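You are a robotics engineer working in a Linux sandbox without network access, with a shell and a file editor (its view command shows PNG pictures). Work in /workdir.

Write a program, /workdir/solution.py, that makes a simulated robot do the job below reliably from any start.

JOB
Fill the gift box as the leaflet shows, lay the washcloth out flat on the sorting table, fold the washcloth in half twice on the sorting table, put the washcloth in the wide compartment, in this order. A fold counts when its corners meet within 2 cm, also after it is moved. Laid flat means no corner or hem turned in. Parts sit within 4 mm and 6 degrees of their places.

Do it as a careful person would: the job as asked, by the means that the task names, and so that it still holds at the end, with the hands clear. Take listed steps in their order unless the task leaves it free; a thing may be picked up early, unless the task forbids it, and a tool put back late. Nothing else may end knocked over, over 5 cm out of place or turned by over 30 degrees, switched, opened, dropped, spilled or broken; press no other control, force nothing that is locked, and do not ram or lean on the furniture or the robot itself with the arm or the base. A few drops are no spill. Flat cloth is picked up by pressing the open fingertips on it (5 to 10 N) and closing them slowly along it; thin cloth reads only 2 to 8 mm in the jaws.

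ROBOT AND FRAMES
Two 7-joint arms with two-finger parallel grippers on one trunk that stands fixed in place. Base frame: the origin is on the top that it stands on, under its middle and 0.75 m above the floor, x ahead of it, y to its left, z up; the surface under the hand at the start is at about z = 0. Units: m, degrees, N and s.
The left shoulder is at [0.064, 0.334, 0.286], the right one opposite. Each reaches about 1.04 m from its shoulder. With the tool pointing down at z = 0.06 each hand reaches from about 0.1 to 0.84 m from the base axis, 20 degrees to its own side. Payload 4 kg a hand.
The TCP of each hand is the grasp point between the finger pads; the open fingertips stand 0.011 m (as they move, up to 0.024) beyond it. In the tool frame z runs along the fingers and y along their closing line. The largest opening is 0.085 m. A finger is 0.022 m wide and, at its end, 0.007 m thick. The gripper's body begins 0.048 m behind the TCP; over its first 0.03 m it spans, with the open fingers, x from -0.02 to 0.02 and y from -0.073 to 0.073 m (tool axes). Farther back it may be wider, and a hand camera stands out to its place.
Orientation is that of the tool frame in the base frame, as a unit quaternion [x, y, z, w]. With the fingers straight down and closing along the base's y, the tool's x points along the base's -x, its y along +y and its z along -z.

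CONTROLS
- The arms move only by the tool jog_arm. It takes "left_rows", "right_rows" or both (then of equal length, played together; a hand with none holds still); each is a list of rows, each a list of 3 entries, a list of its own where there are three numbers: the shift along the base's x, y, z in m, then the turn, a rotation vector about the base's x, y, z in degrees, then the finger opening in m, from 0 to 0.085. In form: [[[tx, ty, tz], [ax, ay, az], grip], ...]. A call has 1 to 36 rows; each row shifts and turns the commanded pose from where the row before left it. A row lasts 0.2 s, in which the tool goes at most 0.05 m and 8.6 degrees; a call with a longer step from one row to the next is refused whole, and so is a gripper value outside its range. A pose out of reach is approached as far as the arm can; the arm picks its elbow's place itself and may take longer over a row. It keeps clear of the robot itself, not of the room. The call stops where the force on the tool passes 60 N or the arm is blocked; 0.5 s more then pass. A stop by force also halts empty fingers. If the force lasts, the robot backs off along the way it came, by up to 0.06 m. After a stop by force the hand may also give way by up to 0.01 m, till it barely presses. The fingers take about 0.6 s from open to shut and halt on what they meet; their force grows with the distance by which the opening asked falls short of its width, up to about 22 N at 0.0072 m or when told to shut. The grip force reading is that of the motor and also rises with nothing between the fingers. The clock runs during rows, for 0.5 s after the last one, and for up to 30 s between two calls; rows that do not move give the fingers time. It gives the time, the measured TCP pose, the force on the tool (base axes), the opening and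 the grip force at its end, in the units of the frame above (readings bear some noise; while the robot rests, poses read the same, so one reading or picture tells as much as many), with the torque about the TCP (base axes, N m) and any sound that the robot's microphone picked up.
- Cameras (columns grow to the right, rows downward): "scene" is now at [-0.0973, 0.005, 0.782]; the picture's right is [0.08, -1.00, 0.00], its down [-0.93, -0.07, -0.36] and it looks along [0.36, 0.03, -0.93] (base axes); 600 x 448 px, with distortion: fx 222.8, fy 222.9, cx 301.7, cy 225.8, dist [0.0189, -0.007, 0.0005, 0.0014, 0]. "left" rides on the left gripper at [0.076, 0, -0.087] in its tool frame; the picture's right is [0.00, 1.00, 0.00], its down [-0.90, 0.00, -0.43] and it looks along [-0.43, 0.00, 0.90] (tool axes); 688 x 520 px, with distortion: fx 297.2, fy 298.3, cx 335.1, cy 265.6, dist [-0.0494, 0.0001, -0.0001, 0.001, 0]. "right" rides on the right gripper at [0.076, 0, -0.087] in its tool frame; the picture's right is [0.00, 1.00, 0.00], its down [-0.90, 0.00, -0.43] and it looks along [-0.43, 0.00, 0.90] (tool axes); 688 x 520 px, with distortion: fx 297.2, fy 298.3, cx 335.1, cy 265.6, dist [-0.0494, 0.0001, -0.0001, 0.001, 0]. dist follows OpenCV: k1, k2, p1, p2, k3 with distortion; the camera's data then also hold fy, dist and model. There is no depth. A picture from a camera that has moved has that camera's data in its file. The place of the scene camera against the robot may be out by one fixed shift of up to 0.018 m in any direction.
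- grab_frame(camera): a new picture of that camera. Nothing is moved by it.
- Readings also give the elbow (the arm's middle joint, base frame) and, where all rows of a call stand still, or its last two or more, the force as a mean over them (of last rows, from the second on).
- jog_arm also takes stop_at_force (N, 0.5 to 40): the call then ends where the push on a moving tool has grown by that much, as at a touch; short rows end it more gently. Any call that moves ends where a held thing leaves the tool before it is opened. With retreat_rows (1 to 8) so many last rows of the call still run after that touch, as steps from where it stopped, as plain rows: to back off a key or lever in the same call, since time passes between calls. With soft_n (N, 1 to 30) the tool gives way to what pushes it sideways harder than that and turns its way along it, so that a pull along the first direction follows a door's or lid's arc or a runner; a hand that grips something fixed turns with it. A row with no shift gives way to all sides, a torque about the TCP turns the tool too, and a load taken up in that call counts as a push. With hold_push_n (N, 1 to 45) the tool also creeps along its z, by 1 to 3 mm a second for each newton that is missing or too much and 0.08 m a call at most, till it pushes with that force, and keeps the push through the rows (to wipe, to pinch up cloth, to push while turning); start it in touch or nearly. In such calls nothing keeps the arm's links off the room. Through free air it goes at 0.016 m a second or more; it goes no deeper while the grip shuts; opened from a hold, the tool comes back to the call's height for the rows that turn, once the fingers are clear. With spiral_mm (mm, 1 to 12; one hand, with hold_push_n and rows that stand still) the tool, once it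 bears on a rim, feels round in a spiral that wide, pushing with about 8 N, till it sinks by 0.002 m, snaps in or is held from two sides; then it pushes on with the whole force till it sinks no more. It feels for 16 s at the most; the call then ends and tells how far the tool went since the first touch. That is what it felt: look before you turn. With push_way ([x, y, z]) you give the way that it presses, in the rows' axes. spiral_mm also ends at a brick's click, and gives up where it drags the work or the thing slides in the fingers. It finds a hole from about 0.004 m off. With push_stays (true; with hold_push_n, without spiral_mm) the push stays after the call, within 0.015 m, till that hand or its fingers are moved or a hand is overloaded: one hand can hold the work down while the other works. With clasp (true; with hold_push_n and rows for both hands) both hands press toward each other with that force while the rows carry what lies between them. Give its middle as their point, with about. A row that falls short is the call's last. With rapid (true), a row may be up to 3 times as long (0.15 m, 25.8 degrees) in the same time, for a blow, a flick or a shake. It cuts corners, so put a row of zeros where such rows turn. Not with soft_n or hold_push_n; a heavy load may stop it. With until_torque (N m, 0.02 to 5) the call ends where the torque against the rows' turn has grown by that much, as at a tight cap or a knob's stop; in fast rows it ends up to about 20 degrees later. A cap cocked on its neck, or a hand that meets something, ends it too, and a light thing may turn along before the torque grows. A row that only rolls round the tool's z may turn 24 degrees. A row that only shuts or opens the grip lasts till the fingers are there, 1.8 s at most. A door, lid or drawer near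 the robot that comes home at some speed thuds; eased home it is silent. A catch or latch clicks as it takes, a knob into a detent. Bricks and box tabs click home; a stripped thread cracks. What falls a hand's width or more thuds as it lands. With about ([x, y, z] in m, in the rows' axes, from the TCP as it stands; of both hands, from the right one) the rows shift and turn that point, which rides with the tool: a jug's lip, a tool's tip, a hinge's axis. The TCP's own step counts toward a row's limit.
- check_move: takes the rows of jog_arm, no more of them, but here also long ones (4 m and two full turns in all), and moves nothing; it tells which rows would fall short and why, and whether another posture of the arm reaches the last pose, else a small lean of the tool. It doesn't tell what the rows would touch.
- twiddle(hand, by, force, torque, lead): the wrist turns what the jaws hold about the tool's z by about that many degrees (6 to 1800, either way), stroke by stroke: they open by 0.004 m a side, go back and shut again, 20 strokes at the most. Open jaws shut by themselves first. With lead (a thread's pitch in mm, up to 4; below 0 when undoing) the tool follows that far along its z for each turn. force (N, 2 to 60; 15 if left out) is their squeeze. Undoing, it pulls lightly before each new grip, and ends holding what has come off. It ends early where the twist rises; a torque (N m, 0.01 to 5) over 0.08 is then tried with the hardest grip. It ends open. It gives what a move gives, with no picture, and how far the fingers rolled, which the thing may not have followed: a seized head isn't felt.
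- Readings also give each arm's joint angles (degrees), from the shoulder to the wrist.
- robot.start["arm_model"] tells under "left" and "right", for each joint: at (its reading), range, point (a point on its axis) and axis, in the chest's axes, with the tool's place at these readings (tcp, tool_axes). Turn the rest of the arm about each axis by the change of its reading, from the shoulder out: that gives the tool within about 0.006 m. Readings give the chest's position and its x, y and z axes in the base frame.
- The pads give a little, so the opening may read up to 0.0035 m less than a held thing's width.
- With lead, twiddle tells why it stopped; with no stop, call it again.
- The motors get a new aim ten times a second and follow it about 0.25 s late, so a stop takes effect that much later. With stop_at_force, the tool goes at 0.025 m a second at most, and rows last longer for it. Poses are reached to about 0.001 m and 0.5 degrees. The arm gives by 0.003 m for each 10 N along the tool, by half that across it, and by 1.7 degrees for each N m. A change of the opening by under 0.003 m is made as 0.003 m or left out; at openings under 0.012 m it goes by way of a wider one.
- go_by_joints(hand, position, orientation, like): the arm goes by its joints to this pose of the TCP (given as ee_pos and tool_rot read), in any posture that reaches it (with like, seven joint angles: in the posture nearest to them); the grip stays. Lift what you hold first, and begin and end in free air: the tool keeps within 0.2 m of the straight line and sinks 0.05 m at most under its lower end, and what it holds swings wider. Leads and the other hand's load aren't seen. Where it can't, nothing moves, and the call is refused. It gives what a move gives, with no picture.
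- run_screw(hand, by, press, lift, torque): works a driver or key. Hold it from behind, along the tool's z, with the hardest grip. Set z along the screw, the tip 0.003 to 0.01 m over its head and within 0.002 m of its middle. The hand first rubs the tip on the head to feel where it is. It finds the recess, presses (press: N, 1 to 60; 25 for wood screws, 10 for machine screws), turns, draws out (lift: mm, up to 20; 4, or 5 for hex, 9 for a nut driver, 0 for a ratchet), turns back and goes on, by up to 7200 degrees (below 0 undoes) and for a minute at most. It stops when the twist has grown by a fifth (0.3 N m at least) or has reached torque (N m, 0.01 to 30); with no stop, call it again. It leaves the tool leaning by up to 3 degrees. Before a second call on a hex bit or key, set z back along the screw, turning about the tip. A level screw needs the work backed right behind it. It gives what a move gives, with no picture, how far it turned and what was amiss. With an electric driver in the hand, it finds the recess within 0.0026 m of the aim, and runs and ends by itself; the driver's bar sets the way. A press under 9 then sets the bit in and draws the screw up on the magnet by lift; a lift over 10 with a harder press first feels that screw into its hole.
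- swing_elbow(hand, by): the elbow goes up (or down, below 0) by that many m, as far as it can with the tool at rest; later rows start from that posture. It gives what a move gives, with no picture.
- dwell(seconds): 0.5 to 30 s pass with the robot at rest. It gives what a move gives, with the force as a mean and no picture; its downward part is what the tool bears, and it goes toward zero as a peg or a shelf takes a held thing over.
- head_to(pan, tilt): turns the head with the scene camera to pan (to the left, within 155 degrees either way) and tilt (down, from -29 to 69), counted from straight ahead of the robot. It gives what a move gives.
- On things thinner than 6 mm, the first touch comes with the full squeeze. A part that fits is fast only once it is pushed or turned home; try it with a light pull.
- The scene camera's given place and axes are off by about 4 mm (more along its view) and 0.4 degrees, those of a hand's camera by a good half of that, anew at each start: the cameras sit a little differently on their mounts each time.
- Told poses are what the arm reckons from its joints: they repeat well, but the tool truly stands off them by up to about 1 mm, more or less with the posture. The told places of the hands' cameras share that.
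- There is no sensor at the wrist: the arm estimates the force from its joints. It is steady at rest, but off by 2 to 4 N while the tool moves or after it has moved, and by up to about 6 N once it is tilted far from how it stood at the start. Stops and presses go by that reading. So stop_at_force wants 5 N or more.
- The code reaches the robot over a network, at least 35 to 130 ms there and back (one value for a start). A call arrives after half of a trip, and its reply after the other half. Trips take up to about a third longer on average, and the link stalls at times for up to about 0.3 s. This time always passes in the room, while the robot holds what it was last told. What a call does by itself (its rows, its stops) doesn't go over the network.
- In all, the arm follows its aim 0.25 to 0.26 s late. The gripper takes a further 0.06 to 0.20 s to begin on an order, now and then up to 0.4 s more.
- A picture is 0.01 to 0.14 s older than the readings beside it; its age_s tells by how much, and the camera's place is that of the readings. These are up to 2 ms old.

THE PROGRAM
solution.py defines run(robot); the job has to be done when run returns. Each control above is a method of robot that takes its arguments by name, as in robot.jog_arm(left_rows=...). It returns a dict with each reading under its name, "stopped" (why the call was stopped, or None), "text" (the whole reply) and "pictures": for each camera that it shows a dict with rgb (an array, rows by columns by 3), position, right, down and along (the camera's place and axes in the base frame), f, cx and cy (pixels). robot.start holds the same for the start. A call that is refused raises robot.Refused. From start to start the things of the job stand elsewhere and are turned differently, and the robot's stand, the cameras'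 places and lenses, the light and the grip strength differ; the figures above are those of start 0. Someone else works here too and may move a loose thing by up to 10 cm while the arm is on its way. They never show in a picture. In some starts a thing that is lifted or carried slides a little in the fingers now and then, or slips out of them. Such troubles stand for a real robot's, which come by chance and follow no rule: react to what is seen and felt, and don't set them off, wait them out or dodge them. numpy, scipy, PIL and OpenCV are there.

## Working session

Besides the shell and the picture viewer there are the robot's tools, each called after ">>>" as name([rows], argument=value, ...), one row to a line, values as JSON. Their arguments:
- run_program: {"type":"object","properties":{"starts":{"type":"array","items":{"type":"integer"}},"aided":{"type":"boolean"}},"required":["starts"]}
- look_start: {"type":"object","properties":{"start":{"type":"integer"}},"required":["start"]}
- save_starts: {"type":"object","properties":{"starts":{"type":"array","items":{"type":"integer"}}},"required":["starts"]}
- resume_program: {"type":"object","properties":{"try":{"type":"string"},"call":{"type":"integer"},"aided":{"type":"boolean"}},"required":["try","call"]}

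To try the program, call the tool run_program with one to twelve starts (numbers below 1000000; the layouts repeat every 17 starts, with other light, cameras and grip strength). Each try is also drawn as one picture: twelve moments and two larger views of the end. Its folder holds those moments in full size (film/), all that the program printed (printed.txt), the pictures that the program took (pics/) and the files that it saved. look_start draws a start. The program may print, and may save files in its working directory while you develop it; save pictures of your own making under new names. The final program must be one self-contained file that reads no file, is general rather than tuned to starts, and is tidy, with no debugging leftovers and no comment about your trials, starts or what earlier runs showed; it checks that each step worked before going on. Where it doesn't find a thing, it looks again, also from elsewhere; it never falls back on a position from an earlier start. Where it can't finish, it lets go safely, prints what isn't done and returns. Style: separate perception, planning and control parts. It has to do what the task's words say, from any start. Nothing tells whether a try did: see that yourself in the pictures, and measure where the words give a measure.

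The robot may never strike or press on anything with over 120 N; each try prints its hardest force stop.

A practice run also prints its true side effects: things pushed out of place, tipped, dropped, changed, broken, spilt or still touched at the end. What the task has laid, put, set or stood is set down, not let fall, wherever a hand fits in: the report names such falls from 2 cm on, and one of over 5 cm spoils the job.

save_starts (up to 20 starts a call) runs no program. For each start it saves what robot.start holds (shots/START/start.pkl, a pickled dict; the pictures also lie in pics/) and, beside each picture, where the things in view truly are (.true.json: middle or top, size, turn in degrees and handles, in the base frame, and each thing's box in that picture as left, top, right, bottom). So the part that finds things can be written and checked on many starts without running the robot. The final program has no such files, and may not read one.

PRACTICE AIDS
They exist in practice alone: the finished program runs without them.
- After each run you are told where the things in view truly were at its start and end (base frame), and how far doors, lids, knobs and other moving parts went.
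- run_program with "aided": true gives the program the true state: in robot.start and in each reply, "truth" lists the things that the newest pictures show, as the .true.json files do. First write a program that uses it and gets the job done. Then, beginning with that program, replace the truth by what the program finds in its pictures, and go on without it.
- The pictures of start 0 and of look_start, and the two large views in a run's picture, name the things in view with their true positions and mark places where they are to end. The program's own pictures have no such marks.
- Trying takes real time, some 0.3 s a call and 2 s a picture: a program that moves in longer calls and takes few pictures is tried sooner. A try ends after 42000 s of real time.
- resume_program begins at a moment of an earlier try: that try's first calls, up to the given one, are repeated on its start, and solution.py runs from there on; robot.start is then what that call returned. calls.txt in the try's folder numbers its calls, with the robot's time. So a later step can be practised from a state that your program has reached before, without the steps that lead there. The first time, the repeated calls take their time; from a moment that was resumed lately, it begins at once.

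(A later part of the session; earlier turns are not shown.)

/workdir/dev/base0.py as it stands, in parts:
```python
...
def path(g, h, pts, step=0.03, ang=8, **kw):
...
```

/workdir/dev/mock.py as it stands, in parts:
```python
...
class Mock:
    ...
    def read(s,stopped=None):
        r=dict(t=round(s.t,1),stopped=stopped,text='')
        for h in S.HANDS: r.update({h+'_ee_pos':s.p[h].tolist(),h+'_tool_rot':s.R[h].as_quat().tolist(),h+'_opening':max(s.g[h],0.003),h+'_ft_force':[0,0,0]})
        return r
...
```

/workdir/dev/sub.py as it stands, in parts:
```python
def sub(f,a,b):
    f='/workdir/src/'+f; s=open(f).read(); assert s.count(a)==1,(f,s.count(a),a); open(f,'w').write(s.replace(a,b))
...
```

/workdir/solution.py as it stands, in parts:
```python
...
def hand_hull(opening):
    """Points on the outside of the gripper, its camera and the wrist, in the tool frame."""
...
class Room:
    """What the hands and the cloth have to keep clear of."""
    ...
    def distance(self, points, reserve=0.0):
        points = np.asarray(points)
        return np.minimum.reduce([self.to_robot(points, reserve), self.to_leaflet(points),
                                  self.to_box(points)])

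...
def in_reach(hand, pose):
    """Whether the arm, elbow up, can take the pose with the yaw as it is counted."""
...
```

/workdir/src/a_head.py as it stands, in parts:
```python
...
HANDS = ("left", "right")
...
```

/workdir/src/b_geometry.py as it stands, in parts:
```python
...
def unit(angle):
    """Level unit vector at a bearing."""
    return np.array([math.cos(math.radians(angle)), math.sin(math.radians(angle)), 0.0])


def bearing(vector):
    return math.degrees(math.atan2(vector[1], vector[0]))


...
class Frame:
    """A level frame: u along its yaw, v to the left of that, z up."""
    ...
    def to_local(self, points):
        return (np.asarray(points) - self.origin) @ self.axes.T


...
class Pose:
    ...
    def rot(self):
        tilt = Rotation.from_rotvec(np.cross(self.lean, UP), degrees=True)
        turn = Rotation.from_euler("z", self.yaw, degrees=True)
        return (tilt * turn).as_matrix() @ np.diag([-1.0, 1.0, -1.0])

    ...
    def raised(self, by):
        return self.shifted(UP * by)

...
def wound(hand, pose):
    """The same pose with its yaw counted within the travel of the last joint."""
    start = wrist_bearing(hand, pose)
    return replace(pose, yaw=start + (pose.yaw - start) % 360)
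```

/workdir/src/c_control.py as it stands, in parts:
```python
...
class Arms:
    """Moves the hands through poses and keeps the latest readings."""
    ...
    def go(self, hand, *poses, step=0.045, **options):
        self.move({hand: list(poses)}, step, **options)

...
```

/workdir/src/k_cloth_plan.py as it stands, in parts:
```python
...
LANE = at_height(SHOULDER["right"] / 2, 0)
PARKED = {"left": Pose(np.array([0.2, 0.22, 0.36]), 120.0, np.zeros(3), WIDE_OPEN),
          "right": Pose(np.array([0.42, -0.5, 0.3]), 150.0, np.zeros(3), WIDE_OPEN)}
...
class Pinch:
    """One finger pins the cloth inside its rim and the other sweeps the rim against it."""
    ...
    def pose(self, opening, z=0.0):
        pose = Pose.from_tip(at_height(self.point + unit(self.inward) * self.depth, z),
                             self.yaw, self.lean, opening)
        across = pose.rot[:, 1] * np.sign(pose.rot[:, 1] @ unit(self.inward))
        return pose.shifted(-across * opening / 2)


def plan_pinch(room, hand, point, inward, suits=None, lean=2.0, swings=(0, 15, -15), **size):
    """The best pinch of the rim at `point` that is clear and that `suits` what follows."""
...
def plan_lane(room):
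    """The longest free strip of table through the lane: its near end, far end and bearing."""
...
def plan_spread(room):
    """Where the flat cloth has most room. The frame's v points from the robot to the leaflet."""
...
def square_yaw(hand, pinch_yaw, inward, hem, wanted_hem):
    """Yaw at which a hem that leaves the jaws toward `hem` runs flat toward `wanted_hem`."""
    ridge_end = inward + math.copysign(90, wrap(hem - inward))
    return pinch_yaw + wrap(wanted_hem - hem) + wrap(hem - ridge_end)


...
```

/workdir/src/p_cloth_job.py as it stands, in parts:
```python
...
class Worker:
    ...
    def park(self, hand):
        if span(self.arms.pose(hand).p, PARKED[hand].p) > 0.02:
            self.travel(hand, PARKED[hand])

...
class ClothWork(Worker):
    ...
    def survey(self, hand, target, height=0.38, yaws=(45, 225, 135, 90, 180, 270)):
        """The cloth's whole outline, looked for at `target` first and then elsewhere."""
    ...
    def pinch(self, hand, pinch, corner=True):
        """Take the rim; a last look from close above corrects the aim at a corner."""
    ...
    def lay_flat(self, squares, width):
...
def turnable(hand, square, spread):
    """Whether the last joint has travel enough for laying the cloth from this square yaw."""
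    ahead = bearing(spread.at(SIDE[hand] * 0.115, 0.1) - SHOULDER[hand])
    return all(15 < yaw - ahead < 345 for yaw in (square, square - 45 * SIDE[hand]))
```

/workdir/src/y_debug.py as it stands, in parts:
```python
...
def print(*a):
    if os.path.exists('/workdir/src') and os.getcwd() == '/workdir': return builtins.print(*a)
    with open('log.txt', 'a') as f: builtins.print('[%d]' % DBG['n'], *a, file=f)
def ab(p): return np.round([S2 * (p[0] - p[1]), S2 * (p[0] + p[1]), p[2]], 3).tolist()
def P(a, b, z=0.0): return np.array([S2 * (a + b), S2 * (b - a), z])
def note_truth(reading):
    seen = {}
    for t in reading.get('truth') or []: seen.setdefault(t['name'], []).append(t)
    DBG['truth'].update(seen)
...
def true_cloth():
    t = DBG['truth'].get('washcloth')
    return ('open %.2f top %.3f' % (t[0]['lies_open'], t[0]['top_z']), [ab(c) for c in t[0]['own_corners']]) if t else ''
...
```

```bash
cd /workdir && cat src/p_cloth_job.py src/y_debug.py dev/run_flat.py dev/build.py dev/sub.py dev/layouts.py
```

```text
# ======================================================================================
# The job: the washcloth
# ======================================================================================

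class Worker:
    """What the steps of the job share: the arms, the room and the ways between places."""

    def __init__(self, arms, room):
        self.arms, self.room = arms, room

    def travel(self, hand, goal, step=0.045):
        self.arms.go(hand, *plan_route(self.room, self.arms.pose(hand), goal), step=step)

    def park(self, hand):
        if span(self.arms.pose(hand).p, PARKED[hand].p) > 0.02:
            self.travel(hand, PARKED[hand])

    def look_from(self, hand, pose):
        self.travel(hand, pose)
        return self.arms.look(hand)


class ClothWork(Worker):

    HELD = 0.0013

    def holds(self, hand):
        return self.arms.grip[hand] == 0 and self.arms.opening(hand) > self.HELD

    def check_held(self, *hands):
        if not all(self.holds(hand) for hand in hands):
            raise Failed("the cloth slipped out of the fingers")

    def survey(self, hand, target, height=0.38, yaws=(45, 225, 135, 90, 180, 270)):
        """The cloth's whole outline, looked for at `target` first and then elsewhere."""
        for attempt in range(4):
            pose = plan_view(self.room, hand, at_height(target, 0), height, yaws)
            outline = find_cloth(self.look_from(hand, pose), self.room)
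            log_outline(self.arms, hand, outline) #DBG
            if outline is not None and (outline.whole or attempt > 1):
                return outline
            if outline is None:
                outline = find_cloth(self.arms.look("scene"), self.room, on_hand=False)
            if outline is not None:
                target = outline.centre
            height, yaws = height + 0.03, yaws[1:] + yaws[:1]
        raise Failed("the washcloth is not in sight")

    def pinch(self, hand, pinch, corner=True):
        """Take the rim; a last look from close above corrects the aim at a corner."""
        arms = self.arms
        above = pinch.pose(pinch.opening, 0.075)
        outline = find_cloth(self.look_from(hand, above), self.room)
        log_outline(self.arms, hand, outline) #DBG
        if outline is None or min(span(p, pinch.point) for p in outline.points) > 0.02:
            raise Failed("the cloth is no longer where it was seen")
        seen = outline.corner_near(pinch.point, 0.015) if corner else None
        if seen is not None:
            pinch = replace(pinch, point=seen.point)
        arms.go(hand, pinch.pose(pinch.opening, 0.03))
        if not arms.probe(hand, pinch.pose(pinch.opening, -0.008)):
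            raise Failed("the fingers did not meet the table")
        z = arms.pose(hand).p[2] - pinch.pose(pinch.opening).p[2] - 0.0012
        arms.go(hand, *(pinch.pose(opening, z) for opening in np.linspace(pinch.opening, 0, 6)[1:]))
        print("  pinched", hand, "z %.4f" % z, "op", arms.opening(hand), "lean", np.round(pinch.lean), true_gap(arms.pose(hand).tip)) #DBG
        self.check_held(hand)
        return pinch

    def let_go(self, *hands, opening=0.025):
        """Open the hands where they are and lift them off."""
        poses = {hand: self.arms.pose(hand).opened(opening) for hand in hands}
        self.arms.move({hand: [pose, pose, pose.raised(max(0.0, 0.1 - pose.p[2]))]
                        for hand, pose in poses.items()})

    def give_up_hold(self):
        """Lower what the hands still hold into the middle of the lane and let go of it."""
        near, far, way = self.lane
        paths = {}
        holding = [hand for hand in HANDS if self.holds(hand)]
        for hand in holding:
            pose = self.arms.pose(hand)
            tip = (near + far) / 2 + unit(way) * (0.07 if hand == "right" else 0.03 - 0.1 * (len(holding) - 1))
            low = plan_pose(self.room, hand, tip + UP * 0.04, pose.yaw, grips=(0.025,))
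            if low is not None and pose.p[2] > 0.08:
                paths[hand] = [low.raised(pose.p[2] - low.p[2]), low]
        if paths and self.arms.can_follow(paths):
            self.arms.move(paths, step=0.03)
        self.let_go(*HANDS)

    def first_pinch(self, outline, tried):
        """A pinch for the left hand at the most corner-like place of a crumpled cloth."""
        def promise(corner):
            return (min(corner.flaw, 2.5) - 15 * span(corner.point, outline.centre)
                    + 3 * sum(span(corner.point, point) < 0.02 for point in tried))

        places = [(corner.point, corner.inward) for corner in sorted(outline.corners, key=promise)]
        for index in range(0, len(outline.points), 15):
            middle, way = outline.line(index, -0.015, 0.015)
            places.append((middle, bearing(way) + 90))
        for point, inward in places:
            pinch = plan_pinch(self.room, "left", point, inward, lambda pinch: pinch.yaw > 110)
            if pinch and self.arms.can_follow({"left": [pinch.pose(pinch.opening, 0.1),
                                                        pinch.pose(pinch.opening)]}):
                tried.append(point)
                return pinch
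        raise Failed("the cloth lies where no hand gets at it")

    def trail(self, hand, pinch):
        """Let the cloth hang from the hand, then draw it out along the lane."""
        self.park(OTHER[hand])
        way = self.lane[2] + (0 if hand == "left" else 180)
        poses = plan_trail(self.room, hand, self.lane)
        start = self.arms.pose(hand)
        lift = start.blend(poses[0], 0.4)
        self.arms.go(hand, start.raised(0.04), lift.raised(0.3 - lift.p[2]), poses[0], step=0.035)
        self.check_held(hand)
        self.arms.wait(0.6)
        self.arms.go(hand, *poses[1:], step=0.028)
        self.check_held(hand)
        return way

    def take_hem(self, outline, tried):
        """End with the two ends of one hem in the hands; returns their square yaws and the width."""
        arms, hand = self.arms, "left"
        pinch = self.pinch(hand, self.first_pinch(outline, tried))
        for _ in range(7):
            way = self.trail(hand, pinch)
            held, other = arms.pose(hand), OTHER[hand]
            exit_way = way + wrap(held.yaw + 90 - way, 180)
            yaws = [self.lane[2] + 270, self.lane[2] + 90]
            pose = plan_view(self.room, other, at_height(held.tip + unit(way) * 0.27, 0), 0.27, yaws)
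            outline = find_cloth(self.look_from(other, pose), self.room)
            log_outline(self.arms, other, outline) #DBG
            if outline is None or not outline.corners:
                raise Failed("the trailed cloth is not in sight")
            end = max(outline.corners, key=lambda corner: span(corner.point, held.tip))
            length = np.linalg.norm(end.point - held.tip)
            print(" trail", hand, "length %.3f" % length, "held", true_gap(held.tip), "end", true_gap(end.point)) #DBG
            for corner in hem_ends(outline, held.tip) if length > 1.22 * CLOTH_SIDE else []:
                hem = bearing(corner.point - held.tip)
                wanted = self.spread.yaw + (0 if hand == "left" else 180)

                def square(pinch):
                    return square_yaw(other, pinch.yaw, pinch.inward, hem + 180, wanted + 180)

                if not turnable(hand, square_yaw(hand, held.yaw, exit_way, hem, wanted), self.spread):
                    continue
                pinch = plan_pinch(self.room, other, corner.point, corner.inward,
                                   lambda pinch: turnable(other, square(pinch), self.spread))
                if pinch and arms.can_follow({other: [pinch.pose(pinch.opening, 0.075),
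                                                      pinch.pose(pinch.opening)]}):
                    self.pinch(other, pinch)
                    squares = {other: square(pinch),
                               hand: square_yaw(hand, held.yaw, exit_way, hem, wanted)}
                    return squares, np.linalg.norm(arms.pose(other).tip - held.tip)
            pinch = plan_pinch(self.room, other, end.point, end.inward,
                               lambda pinch: abs(pinch.yaw - self.lane[2] - 265) < 90)
            if pinch is None:
                raise Failed("the end of the trailed cloth is out of reach")
            pinch = self.pinch(other, pinch)
            self.let_go(hand)
            hand = other
        raise Failed("no hem came free")

    def lay_flat(self, squares, width):
        arms = self.arms
        width = float(np.clip(width + 0.004, CLOTH_SIDE - 0.04, CLOTH_SIDE - 0.026))
        paths = plan_lay(self.room, self.spread, squares, width)
        starts = {hand: arms.pose(hand) for hand in HANDS}
        print(" lay", "width %.3f" % width, {h: (round(starts[h].yaw), round(squares[h])) for h in HANDS}) #DBG
        lifted = {}
        for hand in HANDS:
            half_way = starts[hand].blend(paths[hand][0], 0.3)
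            lifted[hand] = [half_way.raised(0.16 - half_way.p[2])] + paths[hand][:2]
        arms.move(lifted, step=0.03)
        self.check_held(*HANDS)
        arms.wait(0.5)
        arms.move({hand: paths[hand][2:] for hand in HANDS}, step=0.022)
        self.check_held(*HANDS)
        self.let_go(*HANDS, opening=0.018)

    def flatten(self):
        self.lane, self.spread = plan_lane(self.room), plan_spread(self.room)
        print("lane", ab(self.lane[0]), ab(self.lane[1]), "spread", ab(self.spread.origin), self.spread.yaw + 45) #DBG
        target, tried = LANE + unit(0) * 0.1, []
        for _ in range(8):
            self.park("right")
            outline = self.survey("left", target)
            corners = flat_corners(outline)
            print("survey area %.2f" % (outline.area / CLOTH_SIDE ** 2), "flat", corners is not None, true_cloth()) #DBG
            if corners:
                return corners
            try:
                self.lay_flat(*self.take_hem(outline, tried))
                target = self.spread.origin
            except Failed as trouble:
                print("Flattening starts over:", trouble)
                self.give_up_hold()
        raise Failed("the washcloth did not come to lie flat")


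def turnable(hand, square, spread):
    """Whether the last joint has travel enough for laying the cloth from this square yaw."""
    ahead = bearing(spread.at(SIDE[hand] * 0.115, 0.1) - SHOULDER[hand])
    return all(15 < yaw - ahead < 345 for yaw in (square, square - 45 * SIDE[hand]))


import pickle, os
DBG = dict(n=0, truth={}, verbose=False)
S2 = math.sqrt(.5)
import builtins
def print(*a):
    if os.path.exists('/workdir/src') and os.getcwd() == '/workdir': return builtins.print(*a)
    with open('log.txt', 'a') as f: builtins.print('[%d]' % DBG['n'], *a, file=f)
def ab(p): return np.round([S2 * (p[0] - p[1]), S2 * (p[0] + p[1]), p[2]], 3).tolist()
def P(a, b, z=0.0): return np.array([S2 * (a + b), S2 * (b - a), z])
def note_truth(reading):
    seen = {}
    for t in reading.get('truth') or []: seen.setdefault(t['name'], []).append(t)
    DBG['truth'].update(seen)
def log_picture(arms, camera, reply):
    DBG['n'] += 1; note_truth(reply); DBG['pic'] = reply['pictures'][camera]
    p = dict(reply['pictures'][camera]); rgb = p.pop('rgb')
    cv2.imwrite('v%03d.png' % DBG['n'], rgb[:, :, ::-1])
    pickle.dump(dict(p, truth=reply.get('truth'), camera=camera, mount=arms.mount.get(camera), t=arms.reading['t']), open('v%03d.pkl' % DBG['n'], 'wb'))
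def log_jog(arms, steps, trouble):
    if DBG['verbose'] or (trouble and 'force on' not in trouble and 'grown' not in trouble):
        for h in steps:
            q = arms.pose(h)
            print('   jog', h, 't', arms.reading['t'], ab(q.p), 'goal', ab(steps[h][-1].p), 'yaw %.0f/%.0f' % (q.yaw, steps[h][-1].yaw), 'F', arms.force(h), 'op', arms.opening(h), (trouble or '')[:110])
        if trouble and 'short' in trouble: print('    ', [l[:250] for l in arms.reading['text'].split('\n') if 'reach' in l])
def true_corners():
    t = DBG['truth'].get('washcloth')
    return np.array(t[0]['own_corners']) if t else None
def true_gap(p):
    C = true_corners()
    if C is None: return ''
    d = np.linalg.norm((C - p)[:, :2], axis=1); return 'c%d:%.0fmm' % (d.argmin(), d.min() * 1000)
def true_cloth():
    t = DBG['truth'].get('washcloth')
    return ('open %.2f top %.3f' % (t[0]['lies_open'], t[0]['top_z']), [ab(c) for c in t[0]['own_corners']]) if t else ''
def log_outline(arms, hand, outline):
    v = View(DBG['pic']); im = cv2.convertScaleAbs(v.rgb[:, :, ::-1].copy(), alpha=1.3)
    if outline is not None:
        for c in outline.corners:
            q = tuple(v.project(c.point).astype(int).tolist()); cv2.circle(im, q, 6, (0, 255, 255), 1); cv2.putText(im, '%.0f' % c.angle, (q[0] + 6, q[1]), 0, 0.45, (0, 255, 255), 1)
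    if true_corners() is not None:
        for c in true_corners(): cv2.circle(im, tuple(v.project(c).astype(int).tolist()), 2, (0, 255, 0), -1)
    cv2.imwrite('o%03d.jpg' % DBG['n'], im)
def true_room(robot):
    room = Room(); note_truth(robot.start); T = DBG['truth']
    if 'gift box' not in T: T['gift box'] = [dict(centre=[0.327, -0.419, 0], yaw=-45)]
    L = T['gift leaflet'][0]; room.leaflet = Frame(at_height(L['centre'], 0) - unit(L['yaw'] + 90) * 0.0965, L['yaw'])
    B = T['gift box'][0]; room.box = Frame(at_height(B['centre'], 0), B['yaw'])
    return room


def run(robot):
    arms = Arms(robot); room = true_room(robot); w = ClothWork(arms, room)
    try:
        w.park('left')
        w.flatten()
    except Failed as e:
        print('FAILED', e)
"""build.py [final | runfile]: join src/*.py into solution.py"""
import sys,glob,re
mode=sys.argv[1] if len(sys.argv)>1 else 'dev'
out=''
for f in sorted(glob.glob('/workdir/src/*.py')):
    n=f.split('/')[-1]
    if n.startswith('y_') and mode=='final': continue
    if n.startswith('z_') and mode not in('final','dev'): continue
    out+=open(f).read()
if mode=='final': out=''.join(l for l in out.splitlines(True) if '#DBG' not in l)
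elif mode=='-': out+=sys.stdin.read()
elif mode!='dev': out+=open(mode).read()
open(sys.argv[2] if len(sys.argv)>2 else '/workdir/solution.py','w').write(out.rstrip('\n')+'\n')
compile(out,'solution.py','exec')
def sub(f,a,b):
    f='/workdir/src/'+f; s=open(f).read(); assert s.count(a)==1,(f,s.count(a),a); open(f,'w').write(s.replace(a,b))
def cut(f,a,b,new=''):
    f='/workdir/src/'+f; s=open(f).read(); i=s.index(a); j=s.index(b,i) if b else len(s); open(f,'w').write(s[:i]+new+s[j:])
import json,glob,numpy as np,sys
sys.path.insert(0,'/workdir/dev')
from base0 import AB
def truth(s):
    T={}
    for f in sorted(glob.glob(f'/workdir/shots/{s}/pics/*.true.json')):
        j=json.load(open(f))
        for t in (j if isinstance(j,list) else j.get('things',j)):
            T.setdefault(t['name'],[])
            if not any(o.get('centre')==t.get('centre') for o in T[t['name']]): T[t['name']].append(t)
    return T
def layout(s):
    T=truth(s); L=T['gift leaflet'][0]; c=AB(L['centre']); ang=np.radians(L['yaw']+45)
    u=np.array([np.cos(ang),np.sin(ang)]); n=np.array([-u[1],u[0]])
    f0=c[:2]-n*0.0965-u*0.21
    return dict(f0=f0,f1=f0+u*0.42,box=AB(T['gift box'][0]['centre'])[:2] if 'gift box' in T else np.array([0.528,-0.065]),cloth=AB(T['washcloth'][0]['centre'])[:2],T=T)
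if __name__=='__main__':
  for s in range(17):
    l=layout(s); bx=l['box']
    print(s,'foot',l['f0'].round(3),l['f1'].round(3),'box wall a %.3f end b %.3f'%(bx[0]-0.089,bx[1]+0.1425),'cloth',l['cloth'].round(2))
```

```bash
cd /workdir && python3 dev/layouts.py; cat runs/026_start3/log.txt | cut -c1-260; echo; cat runs/026_start0/log.txt | cut -c1-260
```

```text
0 foot [0.121 0.108] [0.535 0.18 ] box wall a 0.439 end b 0.077 cloth [ 0.17 -0.05]
1 foot [0.172 0.187] [0.591 0.165] box wall a 0.439 end b 0.077 cloth [ 0.21 -0.  ]
2 foot [0.096 0.192] [0.502 0.083] box wall a 0.439 end b 0.027 cloth [ 0.14 -0.06]
3 foot [0.142 0.185] [0.557 0.119] box wall a 0.389 end b 0.028 cloth [ 0.1  -0.15]
4 foot [0.089 0.198] [0.496 0.097] box wall a 0.389 end b 0.028 cloth [ 0.12 -0.11]
5 foot [0.123 0.114] [0.525 0.236] box wall a 0.439 end b 0.077 cloth [0.19 0.02]
6 foot [0.158 0.122] [0.575 0.173] box wall a 0.439 end b 0.078 cloth [ 0.22 -0.03]
7 foot [0.216 0.163] [0.627 0.25 ] box wall a 0.439 end b 0.078 cloth [ 0.19 -0.04]
8 foot [0.139 0.113] [0.551 0.193] box wall a 0.439 end b 0.077 cloth [ 0.13 -0.08]
9 foot [0.087 0.157] [0.506 0.127] box wall a 0.439 end b 0.078 cloth [0.19 0.02]
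10 foot [0.139 0.205] [0.548 0.11 ] box wall a 0.439 end b 0.078 cloth [0.17 0.02]
11 foot [0.092 0.151] [0.511 0.181] box wall a 0.439 end b 0.077 cloth [ 0.16 -0.  ]
12 foot [0.093 0.183] [0.508 0.124] box wall a 0.439 end b 0.077 cloth [ 0.19 -0.01]
13 foot [0.09  0.136] [0.508 0.18 ] box wall a 0.439 end b 0.077 cloth [ 0.15 -0.07]
14 foot [0.169 0.183] [0.581 0.103] box wall a 0.439 end b 0.077 cloth [ 0.19 -0.02]
15 foot [0.168 0.179] [0.588 0.179] box wall a 0.439 end b 0.077 cloth [ 0.17 -0.06]
16 foot [0.09  0.213] [0.499 0.118] box wall a 0.439 end b 0.077 cloth [ 0.19 -0.01]
[0] lane [0.09, -0.139, 0.0] [0.35, 0.095, 0.0] spread [0.217, 0.013, 0.0] -9.0
[2] survey area 0.29 flat False ('open 0.28 top 0.062', [[0.151, -0.149, 0.003], [0.045, -0.107, 0.005], [0.069, -0.206, 0.03], [0.182, -0.223, 0.003]])
[3]   pinched left z 0.0104 op 0.0 lean [-2. -1.  0.] c1:13mm
[3] Flattening starts over: the cloth slipped out of the fingers
[5] survey area 0.31 flat False ('open 0.31 top 0.063', [[0.151, -0.149, 0.003], [0.045, -0.124, 0.007], [0.065, -0.206, 0.023], [0.182, -0.225, 0.003]])
[6]   pinched left z 0.0208 op 0.0056 lean [-2.  1.  0.] c0:31mm
[7]  trail left length 0.271 held c0:87mm end c2:2mm
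[8]   pinched right z 0.0035 op 0.0024 lean [-2. -0.  0.] c2:21mm
[8]    jog left t 67.8 [-0.005, 0.267, 0.366] goal [-0.014, 0.297, 0.36] yaw 129/120 F [ 0.2 -0.7 -1.4] op 0.0851 stopped in row 23 (left hand): the arm was blocked (upper arm on something outside); the commanded pose is now
[8] Flattening starts over: stopped in row 23 (left hand): the arm was blocked (upper arm on something outside); the commanded pose is now the measured one
[10] survey area 0.35 flat False ('open 0.35 top 0.064', [[0.164, -0.19, 0.026], [0.234, -0.047, 0.004], [0.247, 0.074, 0.009], [0.211, -0.083, 0.003]])
[11]   pinched left z 0.0042 op 0.0029 lean [-2. -0.  0.] c2:26mm
[12]  trail left length 0.359 held c2:1mm end c0:5mm
[12]    side [0.179, 0.036, 0.004] len 0.194 ang 95 blunt 0.0012 askew 49 doubt 3.22 c1:0mm
[12]    side [0.092, -0.158, 0.004] len 0.038 ang 145 blunt 0.0000 askew 28 doubt 12.99 c2:22mm
[12]    side [0.264, -0.082, 0.004] len 0.182 ang 117 blunt 0.0005 askew 13 doubt 4.02 c3:50mm
[12]    side [0.389, 0.033, 0.004] len 0.342 ang 124 blunt 0.0011 askew 11 doubt 5.97 c0:35mm
[12]    side [0.387, 0.069, 0.004] len 0.359 ang 94 blunt 0.0019 askew 34 doubt 7.08 c0:5mm
[13]   pinched right z 0.0032 op 0.0024 lean [-2.  0.  0.] c0:20mm
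[13]    jog left t 116.4 [-0.0, 0.245, 0.368] goal [-0.014, 0.297, 0.36] yaw 135/120 F [-1.4  0.3 -0.1] op 0.0851 stopped in row 23 (left hand): the arm was blocked (upper arm on something outside); the commanded pose is now
[13] Flattening starts over: stopped in row 23 (left hand): the arm was blocked (upper arm on something outside); the commanded pose is now the measured one
[14] survey area 0.44 flat False ('open 0.44 top 0.033', [[0.379, 0.065, 0.008], [0.179, 0.036, 0.007], [0.07, -0.135, 0.006], [0.218, -0.062, 0.003]])
[15]   pinched left z 0.0031 op 0.0024 lean [-2.  1.  0.] c0:25mm
[16]  trail left length 0.331 held c0:1mm end c2:4mm
[16]    side [0.341, -0.061, 0.004] len 0.261 ang 122 blunt 0.0023 askew 6 doubt 1.71 c2:93mm
[16]    side [0.38, 0.026, 0.004] len 0.331 ang 91 blunt 0.0026 askew 20 doubt 5.31 c2:4mm
[16]    side [0.302, 0.072, 0.004] len 0.297 ang 112 blunt 0.0013 askew 15 doubt 3.16 c2:87mm
[16]    side [0.155, -0.017, 0.004] len 0.138 ang 122 blunt 0.0011 askew 11 doubt 6.78 c3:42mm
[16] Flattening starts over: the end of the trailed cloth is out of reach
[17] survey area 0.50 flat False ('open 0.50 top 0.040', [[0.084, -0.159, 0.003], [0.225, -0.066, 0.003], [0.375, 0.026, 0.003], [0.181, -0.049, 0.003]])
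[18]   pinched left z 0.0039 op 0.0 lean [-1.  0.  0.] c0:22mm
[18] Flattening starts over: the cloth slipped out of the fingers
[19] survey area 0.50 flat False ('open 0.49 top 0.040', [[0.09, -0.158, 0.003], [0.225, -0.066, 0.003], [0.375, 0.027, 0.003], [0.181, -0.049, 0.003]])
[20]   pinched left z 0.0029 op 0.0051 lean [-1. -2.  0.] c2:68mm
[21]  trail left length 0.238 held c2:58mm end c1:1mm
[22]   pinched right z 0.0063 op 0.0024 lean [ -1. -12.   0.] c1:21mm
[22]    jog left t 218.7 [-0.002, 0.252, 0.367] goal [-0.014, 0.297, 0.36] yaw 134/120 F [-0.7 -0.3 -2.2] op 0.0851 stopped in row 23 (left hand): the arm was blocked (upper arm on something outside); the commanded pose is now
[22] Flattening starts over: stopped in row 23 (left hand): the arm was blocked (upper arm on something outside); the commanded pose is now the measured one
[23] survey area 0.39 flat False ('open 0.39 top 0.047', [[0.252, -0.016, 0.003], [0.263, 0.021, 0.014], [0.064, -0.094, 0.003], [0.165, -0.055, 0.019]])
[24]   pinched left z 0.0037 op 0.0016 lean [ 1. -2.  0.] c2:22mm
[24]    jog left t 242.2 [0.282, 0.045, 0.362] goal [0.35, 0.095, 0.409] yaw 246/262 F [-1.4  0.1 -1. ] op 0.0 stopped in row 15 (left hand): the held thing left the tool; the commanded pose is now the measured one
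[24] Flattening starts over: stopped in row 15 (left hand): the held thing left the tool; the commanded pose is now the measured one
[25] survey area 0.33 flat False ('open 0.33 top 0.053', [[0.251, -0.015, 0.003], [0.221, 0.082, 0.003], [0.281, 0.131, 0.004], [0.191, 0.065, 0.005]])
[26]   pinched left z 0.0033 op 0.0024 lean [-2. -1.  0.] c2:20mm
[26]    jog left t 261.4 [0.342, 0.097, 0.39] goal [0.35, 0.095, 0.409] yaw 247/262 F [-1.3  0.2 -0.4] op 0.0 stopped in row 19 (left hand): the held thing left the tool; the commanded pose is now the measured one
[26] Flattening starts over: stopped in row 19 (left hand): the held thing left the tool; the commanded pose is now the measured one
[26] FAILED the washcloth did not come to lie flat

[0] lane [0.099, -0.127, 0.0] [0.371, 0.093, 0.0] spread [0.236, -0.012, 0.0] 7.0
[1] survey area 0.30 flat False ('open 0.28 top 0.062', [[0.223, -0.052, 0.003], [0.118, -0.002, 0.005], [0.138, -0.105, 0.03], [0.254, -0.124, 0.003]])
[2]   pinched left z 0.0123 op 0.0029 lean [-1. -1.  0.] c1:8mm
[2]    jog left t 23.5 [0.36, 0.088, 0.4] goal [0.37, 0.092, 0.409] yaw 254/259 F [ 0.2  1.  -1.1] op 0.0 stopped in row 20 (left hand): the held thing left the tool; the commanded pose is now the measured one
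[2] Flattening starts over: stopped in row 20 (left hand): the held thing left the tool; the commanded pose is now the measured one
[4] survey area 0.22 flat False ('open 0.22 top 0.086', [[0.342, 0.1, 0.002], [0.237, 0.108, 0.006], [0.294, 0.141, 0.023], [0.38, 0.051, 0.003]])
[5]   pinched left z 0.0056 op 0.0029 lean [9. 4. 0.] c1:23mm
[6]  trail left length 0.310 held c1:5mm end c3:2mm
[7]   pinched right z 0.0042 op 0.0029 lean [-6.  2.  0.] c3:22mm
[8]  trail right length 0.287 held c3:1mm end c1:2mm
[9]   pinched left z 0.0040 op 0.0024 lean [ 2. -1.  0.] c1:21mm
[10]  trail left length 0.340 held c1:9mm end c3:3mm
[10]    side [0.121, -0.042, 0.004] len 0.089 ang 121 blunt 0.0007 askew 23 doubt 9.84 c1:76mm
[10]    side [0.378, 0.002, 0.004] len 0.304 ang 111 blunt 0.0008 askew 8 doubt 3.60 c3:89mm
[10]    side [0.364, 0.092, 0.004] len 0.340 ang 91 blunt 0.0022 askew 28 doubt 5.85 c3:3mm
[10]    side [0.224, 0.085, 0.004] len 0.243 ang 98 blunt 0.0011 askew 7 doubt 0.49 c0:2mm
[11]   pinched right z 0.0035 op 0.0024 lean [-1. -2.  0.] c0:22mm
[11]  lay width 0.232 {'left': (239, 142), 'right': (337, 322)}
[12] survey area 1.00 flat True ('open 0.97 top 0.021', [[0.35, 0.128, 0.012], [0.105, 0.107, 0.018], [0.115, -0.148, 0.003], [0.382, -0.129, 0.009]])
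```

View /workdir/start0/pics/000_scene.png

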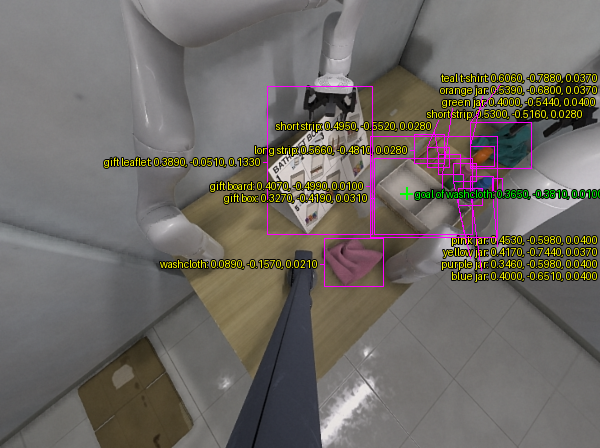

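```bash
cd /workdir && cat dev/mont.py; python3 dev/mont.py tmp/m.jpg 3 0.75 runs/026_start3/o007.jpg runs/026_start3/o012.jpg runs/026_start3/o016.jpg runs/026_start0/o006.jpg runs/026_start0/o008.jpg runs/026_start0/o010.jpg; grep -n "force\|grip" runs/026_start3/calls.txt | head -5; sed -n 1,30p runs/026_start0/calls.txt | cut -c1-200
```

```text
import sys, cv2, numpy as np
def mont(files, out, cols=3, scale=1.0, labels=None):
    ims=[cv2.imread(f) if isinstance(f,str) else f for f in files]
    h=max(i.shape[0] for i in ims); w=max(i.shape[1] for i in ims)
    rows=(len(ims)+cols-1)//cols
    M=np.zeros((rows*h,cols*w,3),np.uint8)
    for k,i in enumerate(ims):
        i=i.copy()
        lab=labels[k] if labels else (files[k][-40:] if isinstance(files[k],str) else str(k))
        cv2.putText(i,lab,(4,14),cv2.FONT_HERSHEY_SIMPLEX,0.45,(0,255,255),1)
        M[k//cols*h:k//cols*h+i.shape[0],k%cols*w:k%cols*w+i.shape[1]]=i
    if scale!=1: M=cv2.resize(M,None,fx=scale,fy=scale,interpolation=cv2.INTER_AREA if scale<1 else cv2.INTER_CUBIC)
    cv2.imwrite(out,M)
if __name__=='__main__':
    mont(sys.argv[4:],sys.argv[1],int(sys.argv[2]),float(sys.argv[3]))
1 3.8 s jog_arm
2 8.3 s jog_arm
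3 11.1 s jog_arm
4 11.2 s grab_frame
5 11.3 s check_move
6 14.5 s jog_arm
7 14.6 s grab_frame
8 15.7 s jog_arm
9 17.4 s jog_arm
10 19.0 s jog_arm
11 23.5 s jog_arm
12 25.1 s jog_arm
13 31.2 s jog_arm
14 31.3 s grab_frame
15 36.6 s jog_arm
16 36.7 s grab_frame
17 36.9 s check_move
18 38.7 s jog_arm
19 38.8 s grab_frame
20 39.9 s jog_arm
21 41.8 s jog_arm
22 43.4 s jog_arm
23 46.8 s jog_arm
24 48.0 s dwell
25 53.5 s jog_arm
26 57.3 s jog_arm
27 57.4 s grab_frame
28 58.7 s jog_arm
29 58.8 s grab_frame
30 59.7 s jog_arm
```

View /workdir/tmp/m.jpg

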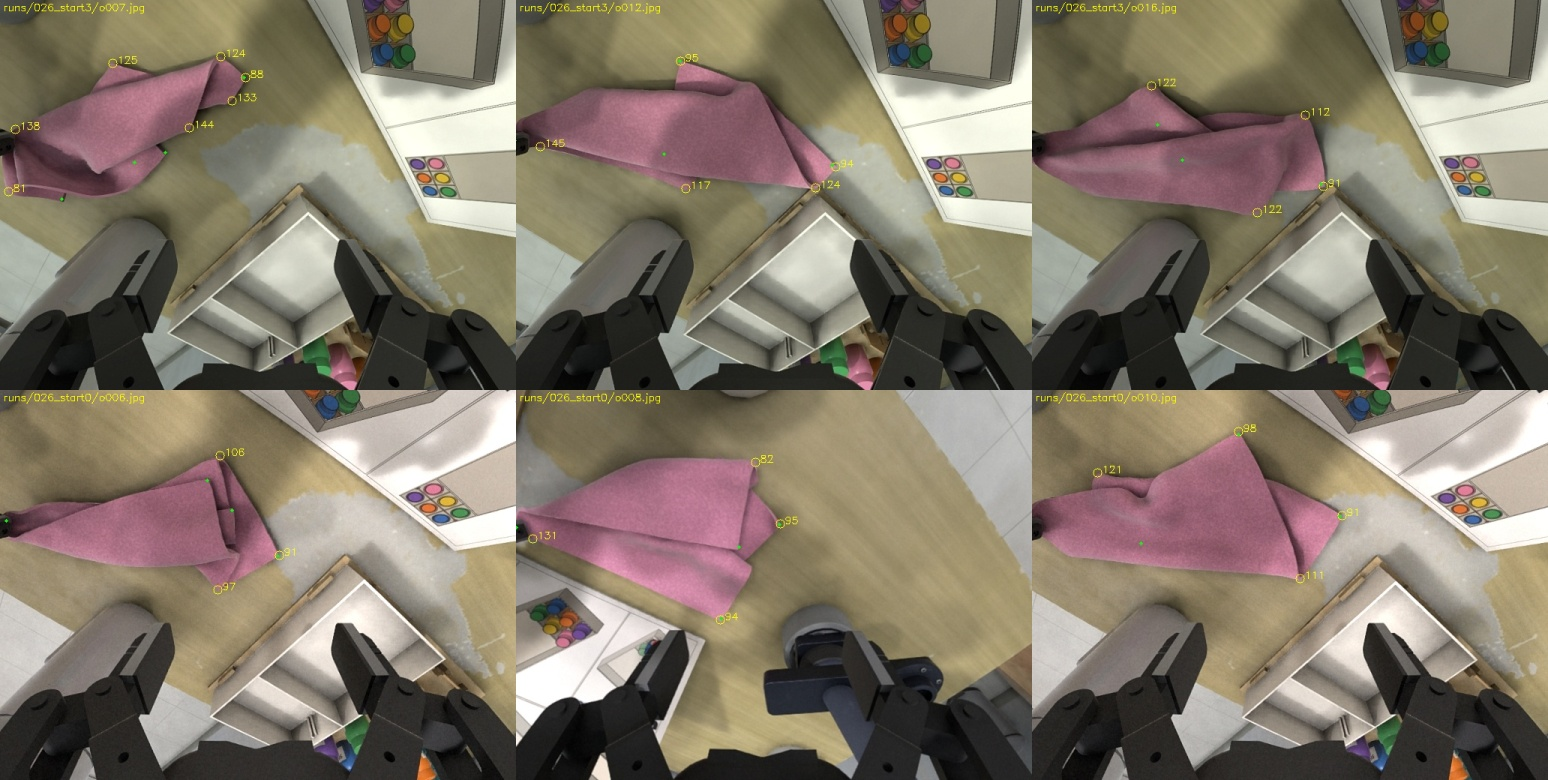

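```bash
cd /workdir && python3 - <<'E'
import sys; sys.path.insert(0,'dev')
from sub import *
sub('k_cloth_plan.py','np.array([0.2, 0.22, 0.36]), 120.0','np.array([0.42, 0.12, 0.38]), 150.0')
E
cat > tmp/e1.py <<'E'

def run(robot):
    arms = Arms(robot); room = Room()
    note_truth(robot.start)
    room.leaflet = Frame(P(0.328,0.144), math.degrees(math.atan2(0.072,0.414))-45); room.box = Frame(P(0.528,-0.065), -45)
    w = ClothWork(arms, room); w.lane, w.spread = plan_lane(room), plan_spread(room)
    for twist in (180, 0):
        o = w.survey('left', w.spread.origin); print(true_cloth())
        cs = sorted(o.corners, key=lambda c: -w.spread.to_local(c.point)[1] - abs(w.spread.to_local(c.point)[0]))[:2]
        cs = sorted(cs, key=lambda c: w.spread.to_local(c.point)[0])
        sq = {}
        for hand, c, d in zip(HANDS, cs, cs[::-1]):
            wanted = w.spread.yaw + (0 if hand == 'left' else 180)
            f = lambda p: square_yaw(hand, p.yaw, p.inward, bearing(d.point - c.point), wanted)
            pin = plan_pinch(room, hand, c.point, c.inward, lambda p: turnable(hand, f(p), w.spread))
            w.pinch(hand, pin); sq[hand] = f(pin)
            if hand == 'left': arms.go(hand, arms.pose(hand).raised(0.01))
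        print('squares', sq)
        if twist:
            for hand in ('right', 'left'):
                for t in (180, -180):
                    if turnable(hand, sq[hand] + t, w.spread): sq[hand] += t; print('twisted', hand, t); break
        w.lay_flat(sq, 0.232)
        w.park('right')
    o = w.survey('left', w.spread.origin); print(true_cloth())
E
python3 dev/build.py tmp/e1.py
```

```text
(no output)
```

>>> resume_program(try="026_start0", call=64, aided=true)

```text
start 0: the program crashed; ended at 152 s after 8 calls; force stops 0; side effects: face cloth is still touched; picture: runs/027_start0/film.png
truly, at the start (base frame, m): long strip middle [0.566, -0.481, 0.028], turned -45.0 degrees; short strip middle [0.495, -0.552, 0.028], turned -45.0 degrees; short strip middle [0.53, -0.516, 0.028], turned -45.0 degrees; pink jar middle [0.453, -0.598, 0.04], turned -7.0 degrees; yellow jar middle [0.417, -0.744, 0.037], turned 25.0 degrees; green jar middle [0.4, -0.544, 0.04], turned -32.0 degrees; purple jar middle [0.346, -0.598, 0.04], turned -107.0 degrees; orange jar middle [0.539, -0.68, 0.037], turned 95.0 degrees; blue jar middle [0.4, -0.651, 0.04], turned -82.0 degrees; washcloth middle [0.089, -0.157, 0.021], its own corners [[0.121, -0.195, 0.003], [0.082, -0.085, 0.005], [0.023, -0.172, 0.03], [0.092, -0.267, 0.003]], 28% lying open; sorting table top [0.362, -0.189, 0.0], turned -45.0 degrees; wide compartment top [0.365, -0.381, 0.01], turned -45.0 degrees; gift leaflet middle [0.389, -0.051, 0.133], turned -35.0 degrees; gift board middle [0.407, -0.499, 0.01], turned -45.0 degrees; gift box middle [0.327, -0.419, 0.031], turned -45.0 degrees; teal t-shirt middle [0.606, -0.788, 0.037], its own corners (two of the hem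, then the upper outer ends) [[0.662, -0.845, 0.002], [0.602, -0.801, 0.001], [0.638, -0.688, 0.001], [0.586, -0.885, 0.001]], the middle of its top edge [0.556, -0.72, 0.005], 19% lying open
truly, at the end (base frame, m): long strip middle [0.566, -0.481, 0.028], turned -45.0 degrees; short strip middle [0.495, -0.552, 0.028], turned -45.0 degrees; short strip middle [0.53, -0.516, 0.028], turned -45.0 degrees; pink jar middle [0.453, -0.598, 0.04], turned -7.0 degrees; yellow jar middle [0.417, -0.744, 0.037], turned 25.0 degrees; green jar middle [0.4, -0.544, 0.04], turned -32.0 degrees; purple jar middle [0.346, -0.598, 0.04], turned -107.0 degrees; orange jar middle [0.539, -0.68, 0.037], turned 95.0 degrees; blue jar middle [0.4, -0.651, 0.04], turned -82.0 degrees; washcloth middle [0.163, -0.175, 0.004], its own corners [[0.34, -0.158, 0.012], [0.144, -0.016, 0.03], [-0.024, -0.186, 0.003], [0.179, -0.361, 0.009]], 97% lying open; sorting table top [0.362, -0.189, 0.0], turned -45.0 degrees; wide compartment top [0.365, -0.381, 0.01], turned -45.0 degrees; gift leaflet middle [0.389, -0.051, 0.133], turned -35.0 degrees; gift board middle [0.407, -0.499, 0.01], turned -45.0 degrees; gift box middle [0.327, -0.419, 0.031], turned -45.0 degrees; teal t-shirt middle [0.606, -0.788, 0.037], its own corners (two of the hem, then the upper outer ends) [[0.662, -0.845, 0.002], [0.602, -0.801, 0.001], [0.638, -0.688, 0.001], [0.586, -0.885, 0.001]], the middle of its top edge [0.556, -0.72, 0.005], 19% lying open
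Traceback (most recent call last):
  File "solution.py", line 1028, in run
    w.pinch(hand, pin); sq[hand] = f(pin)
    ~~~~~~~^^^^^^^^^^^
  File "solution.py", line 807, in pinch
    above = pinch.pose(pinch.opening, 0.075)
            ^^^^^^^^^^
AttributeError: 'NoneType' object has no attribute 'pose'
```

```bash
cd /workdir; cat runs/027_start0/log.txt | cut -c1-250; python3 dev/mont.py tmp/m.jpg 3 0.7 runs/027_start0/o*.jpg
```

```text
[1] ('open 0.97 top 0.021', [[0.35, 0.128, 0.012], [0.105, 0.107, 0.018], [0.115, -0.148, 0.003], [0.382, -0.129, 0.009]])
[2]   pinched left z 0.0044 op 0.0024 lean [ 4. -3.  0.] c1:22mm
```

```bash
cd /workdir; cat > tmp/t2.py <<'E'
import sys; sys.path.insert(0,'/workdir')
import subprocess; subprocess.run('echo "" | python3 dev/build.py - tmp/lib.py',shell=True)
exec(open('/workdir/tmp/lib.py').read())
room = Room()
room.leaflet = Frame(P(0.328,0.144), math.degrees(math.atan2(0.072,0.414))-45); room.box = Frame(P(0.528,-0.065), -45)
pt=P(0.35,0.128)
for inw in (180,165,195):
  for side in (90,-90):
    for more in (0,4):
      p=Pinch(pt,inw,inw+side,unit(inw)*(2+more))
      p.yaw=wound('right',p.pose(0)).yaw
      for op in (0.035,0.0):
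        q=p.pose(op,0.003); H=q.p+hand_hull(q.grip)@q.rot.T
        d=room.distance(H,0.013); print(inw,side,more,op,round(p.yaw),in_reach('right',q),round(d.min(),4),ab(H[d.argmin()]),hand_hull(q.grip)[d.argmin()].round(3))
E
python3 tmp/t2.py; ls runs/027_start0; python3 dev/mont.py tmp/m.jpg 2 1 runs/027_start0/o*.jpg
```

```text
180 90 0 0.035 270 True -0.0058 [0.29, 0.207, 0.104] [ 0.098  0.016 -0.08 ]
180 90 0 0.0 270 True 0.0042 [0.278, 0.194, 0.106] [ 0.098  0.016 -0.08 ]
180 90 4 0.035 270 True -0.0107 [0.295, 0.211, 0.101] [ 0.098  0.016 -0.08 ]
180 90 4 0.0 270 True -0.0001 [0.283, 0.199, 0.105] [ 0.098  0.016 -0.08 ]
180 -90 0 0.035 90 True 0.0009 [0.355, 0.148, 0.002] [-0.011 -0.024  0.022]
180 -90 0 0.0 90 True 0.0189 [0.33, 0.124, 0.003] [-0.011 -0.007  0.024]
180 -90 4 0.035 90 True -0.0004 [0.355, 0.148, -0.001] [-0.011 -0.024  0.022]
180 -90 4 0.0 90 True 0.0177 [0.369, 0.175, 0.075] [-0.02  -0.063 -0.055]
165 90 0 0.035 255 True -0.0134 [0.312, 0.219, 0.104] [ 0.098  0.016 -0.08 ]
165 90 0 0.0 255 True -0.0068 [0.297, 0.211, 0.106] [ 0.098  0.016 -0.08 ]
165 90 4 0.035 255 True -0.0169 [0.318, 0.223, 0.101] [ 0.098  0.016 -0.08 ]
165 90 4 0.0 255 True -0.0098 [0.303, 0.214, 0.105] [ 0.098  0.016 -0.08 ]
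165 -90 0 0.035 75 True 0.0034 [0.36, 0.147, 0.002] [-0.011 -0.024  0.022]
165 -90 0 0.0 75 True 0.0144 [0.33, 0.129, 0.003] [-0.011 -0.007  0.024]
165 -90 4 0.035 75 True 0.0019 [0.36, 0.146, -0.001] [-0.011 -0.024  0.022]
165 -90 4 0.0 75 True 0.0141 [0.33, 0.129, 0.002] [-0.011 -0.007  0.024]
195 90 0 0.035 285 True -0.0003 [0.349, 0.149, 0.002] [0.011 0.024 0.022]
195 90 0 0.0 285 True 0.0189 [0.354, 0.174, 0.08] [ 0.02   0.063 -0.055]
195 90 4 0.035 285 True -0.0043 [0.355, 0.176, 0.037] [ 0.02   0.046 -0.019]
195 90 4 0.0 285 True 0.013 [0.356, 0.179, 0.075] [ 0.02   0.063 -0.055]
195 -90 0 0.035 105 True -0.0003 [0.349, 0.149, 0.002] [-0.011 -0.024  0.022]
195 -90 0 0.0 105 True 0.0189 [0.354, 0.174, 0.08] [-0.02  -0.063 -0.055]
195 -90 4 0.035 105 True -0.0043 [0.355, 0.176, 0.037] [-0.02  -0.046 -0.019]
195 -90 4 0.0 105 True 0.013 [0.356, 0.179, 0.075] [-0.02  -0.063 -0.055]
calls.txt
film
film.png
log.txt
o001.jpg
o002.jpg
pics
printed.txt
solution.py
v001.pkl
v001.png
v002.pkl
v002.png
```

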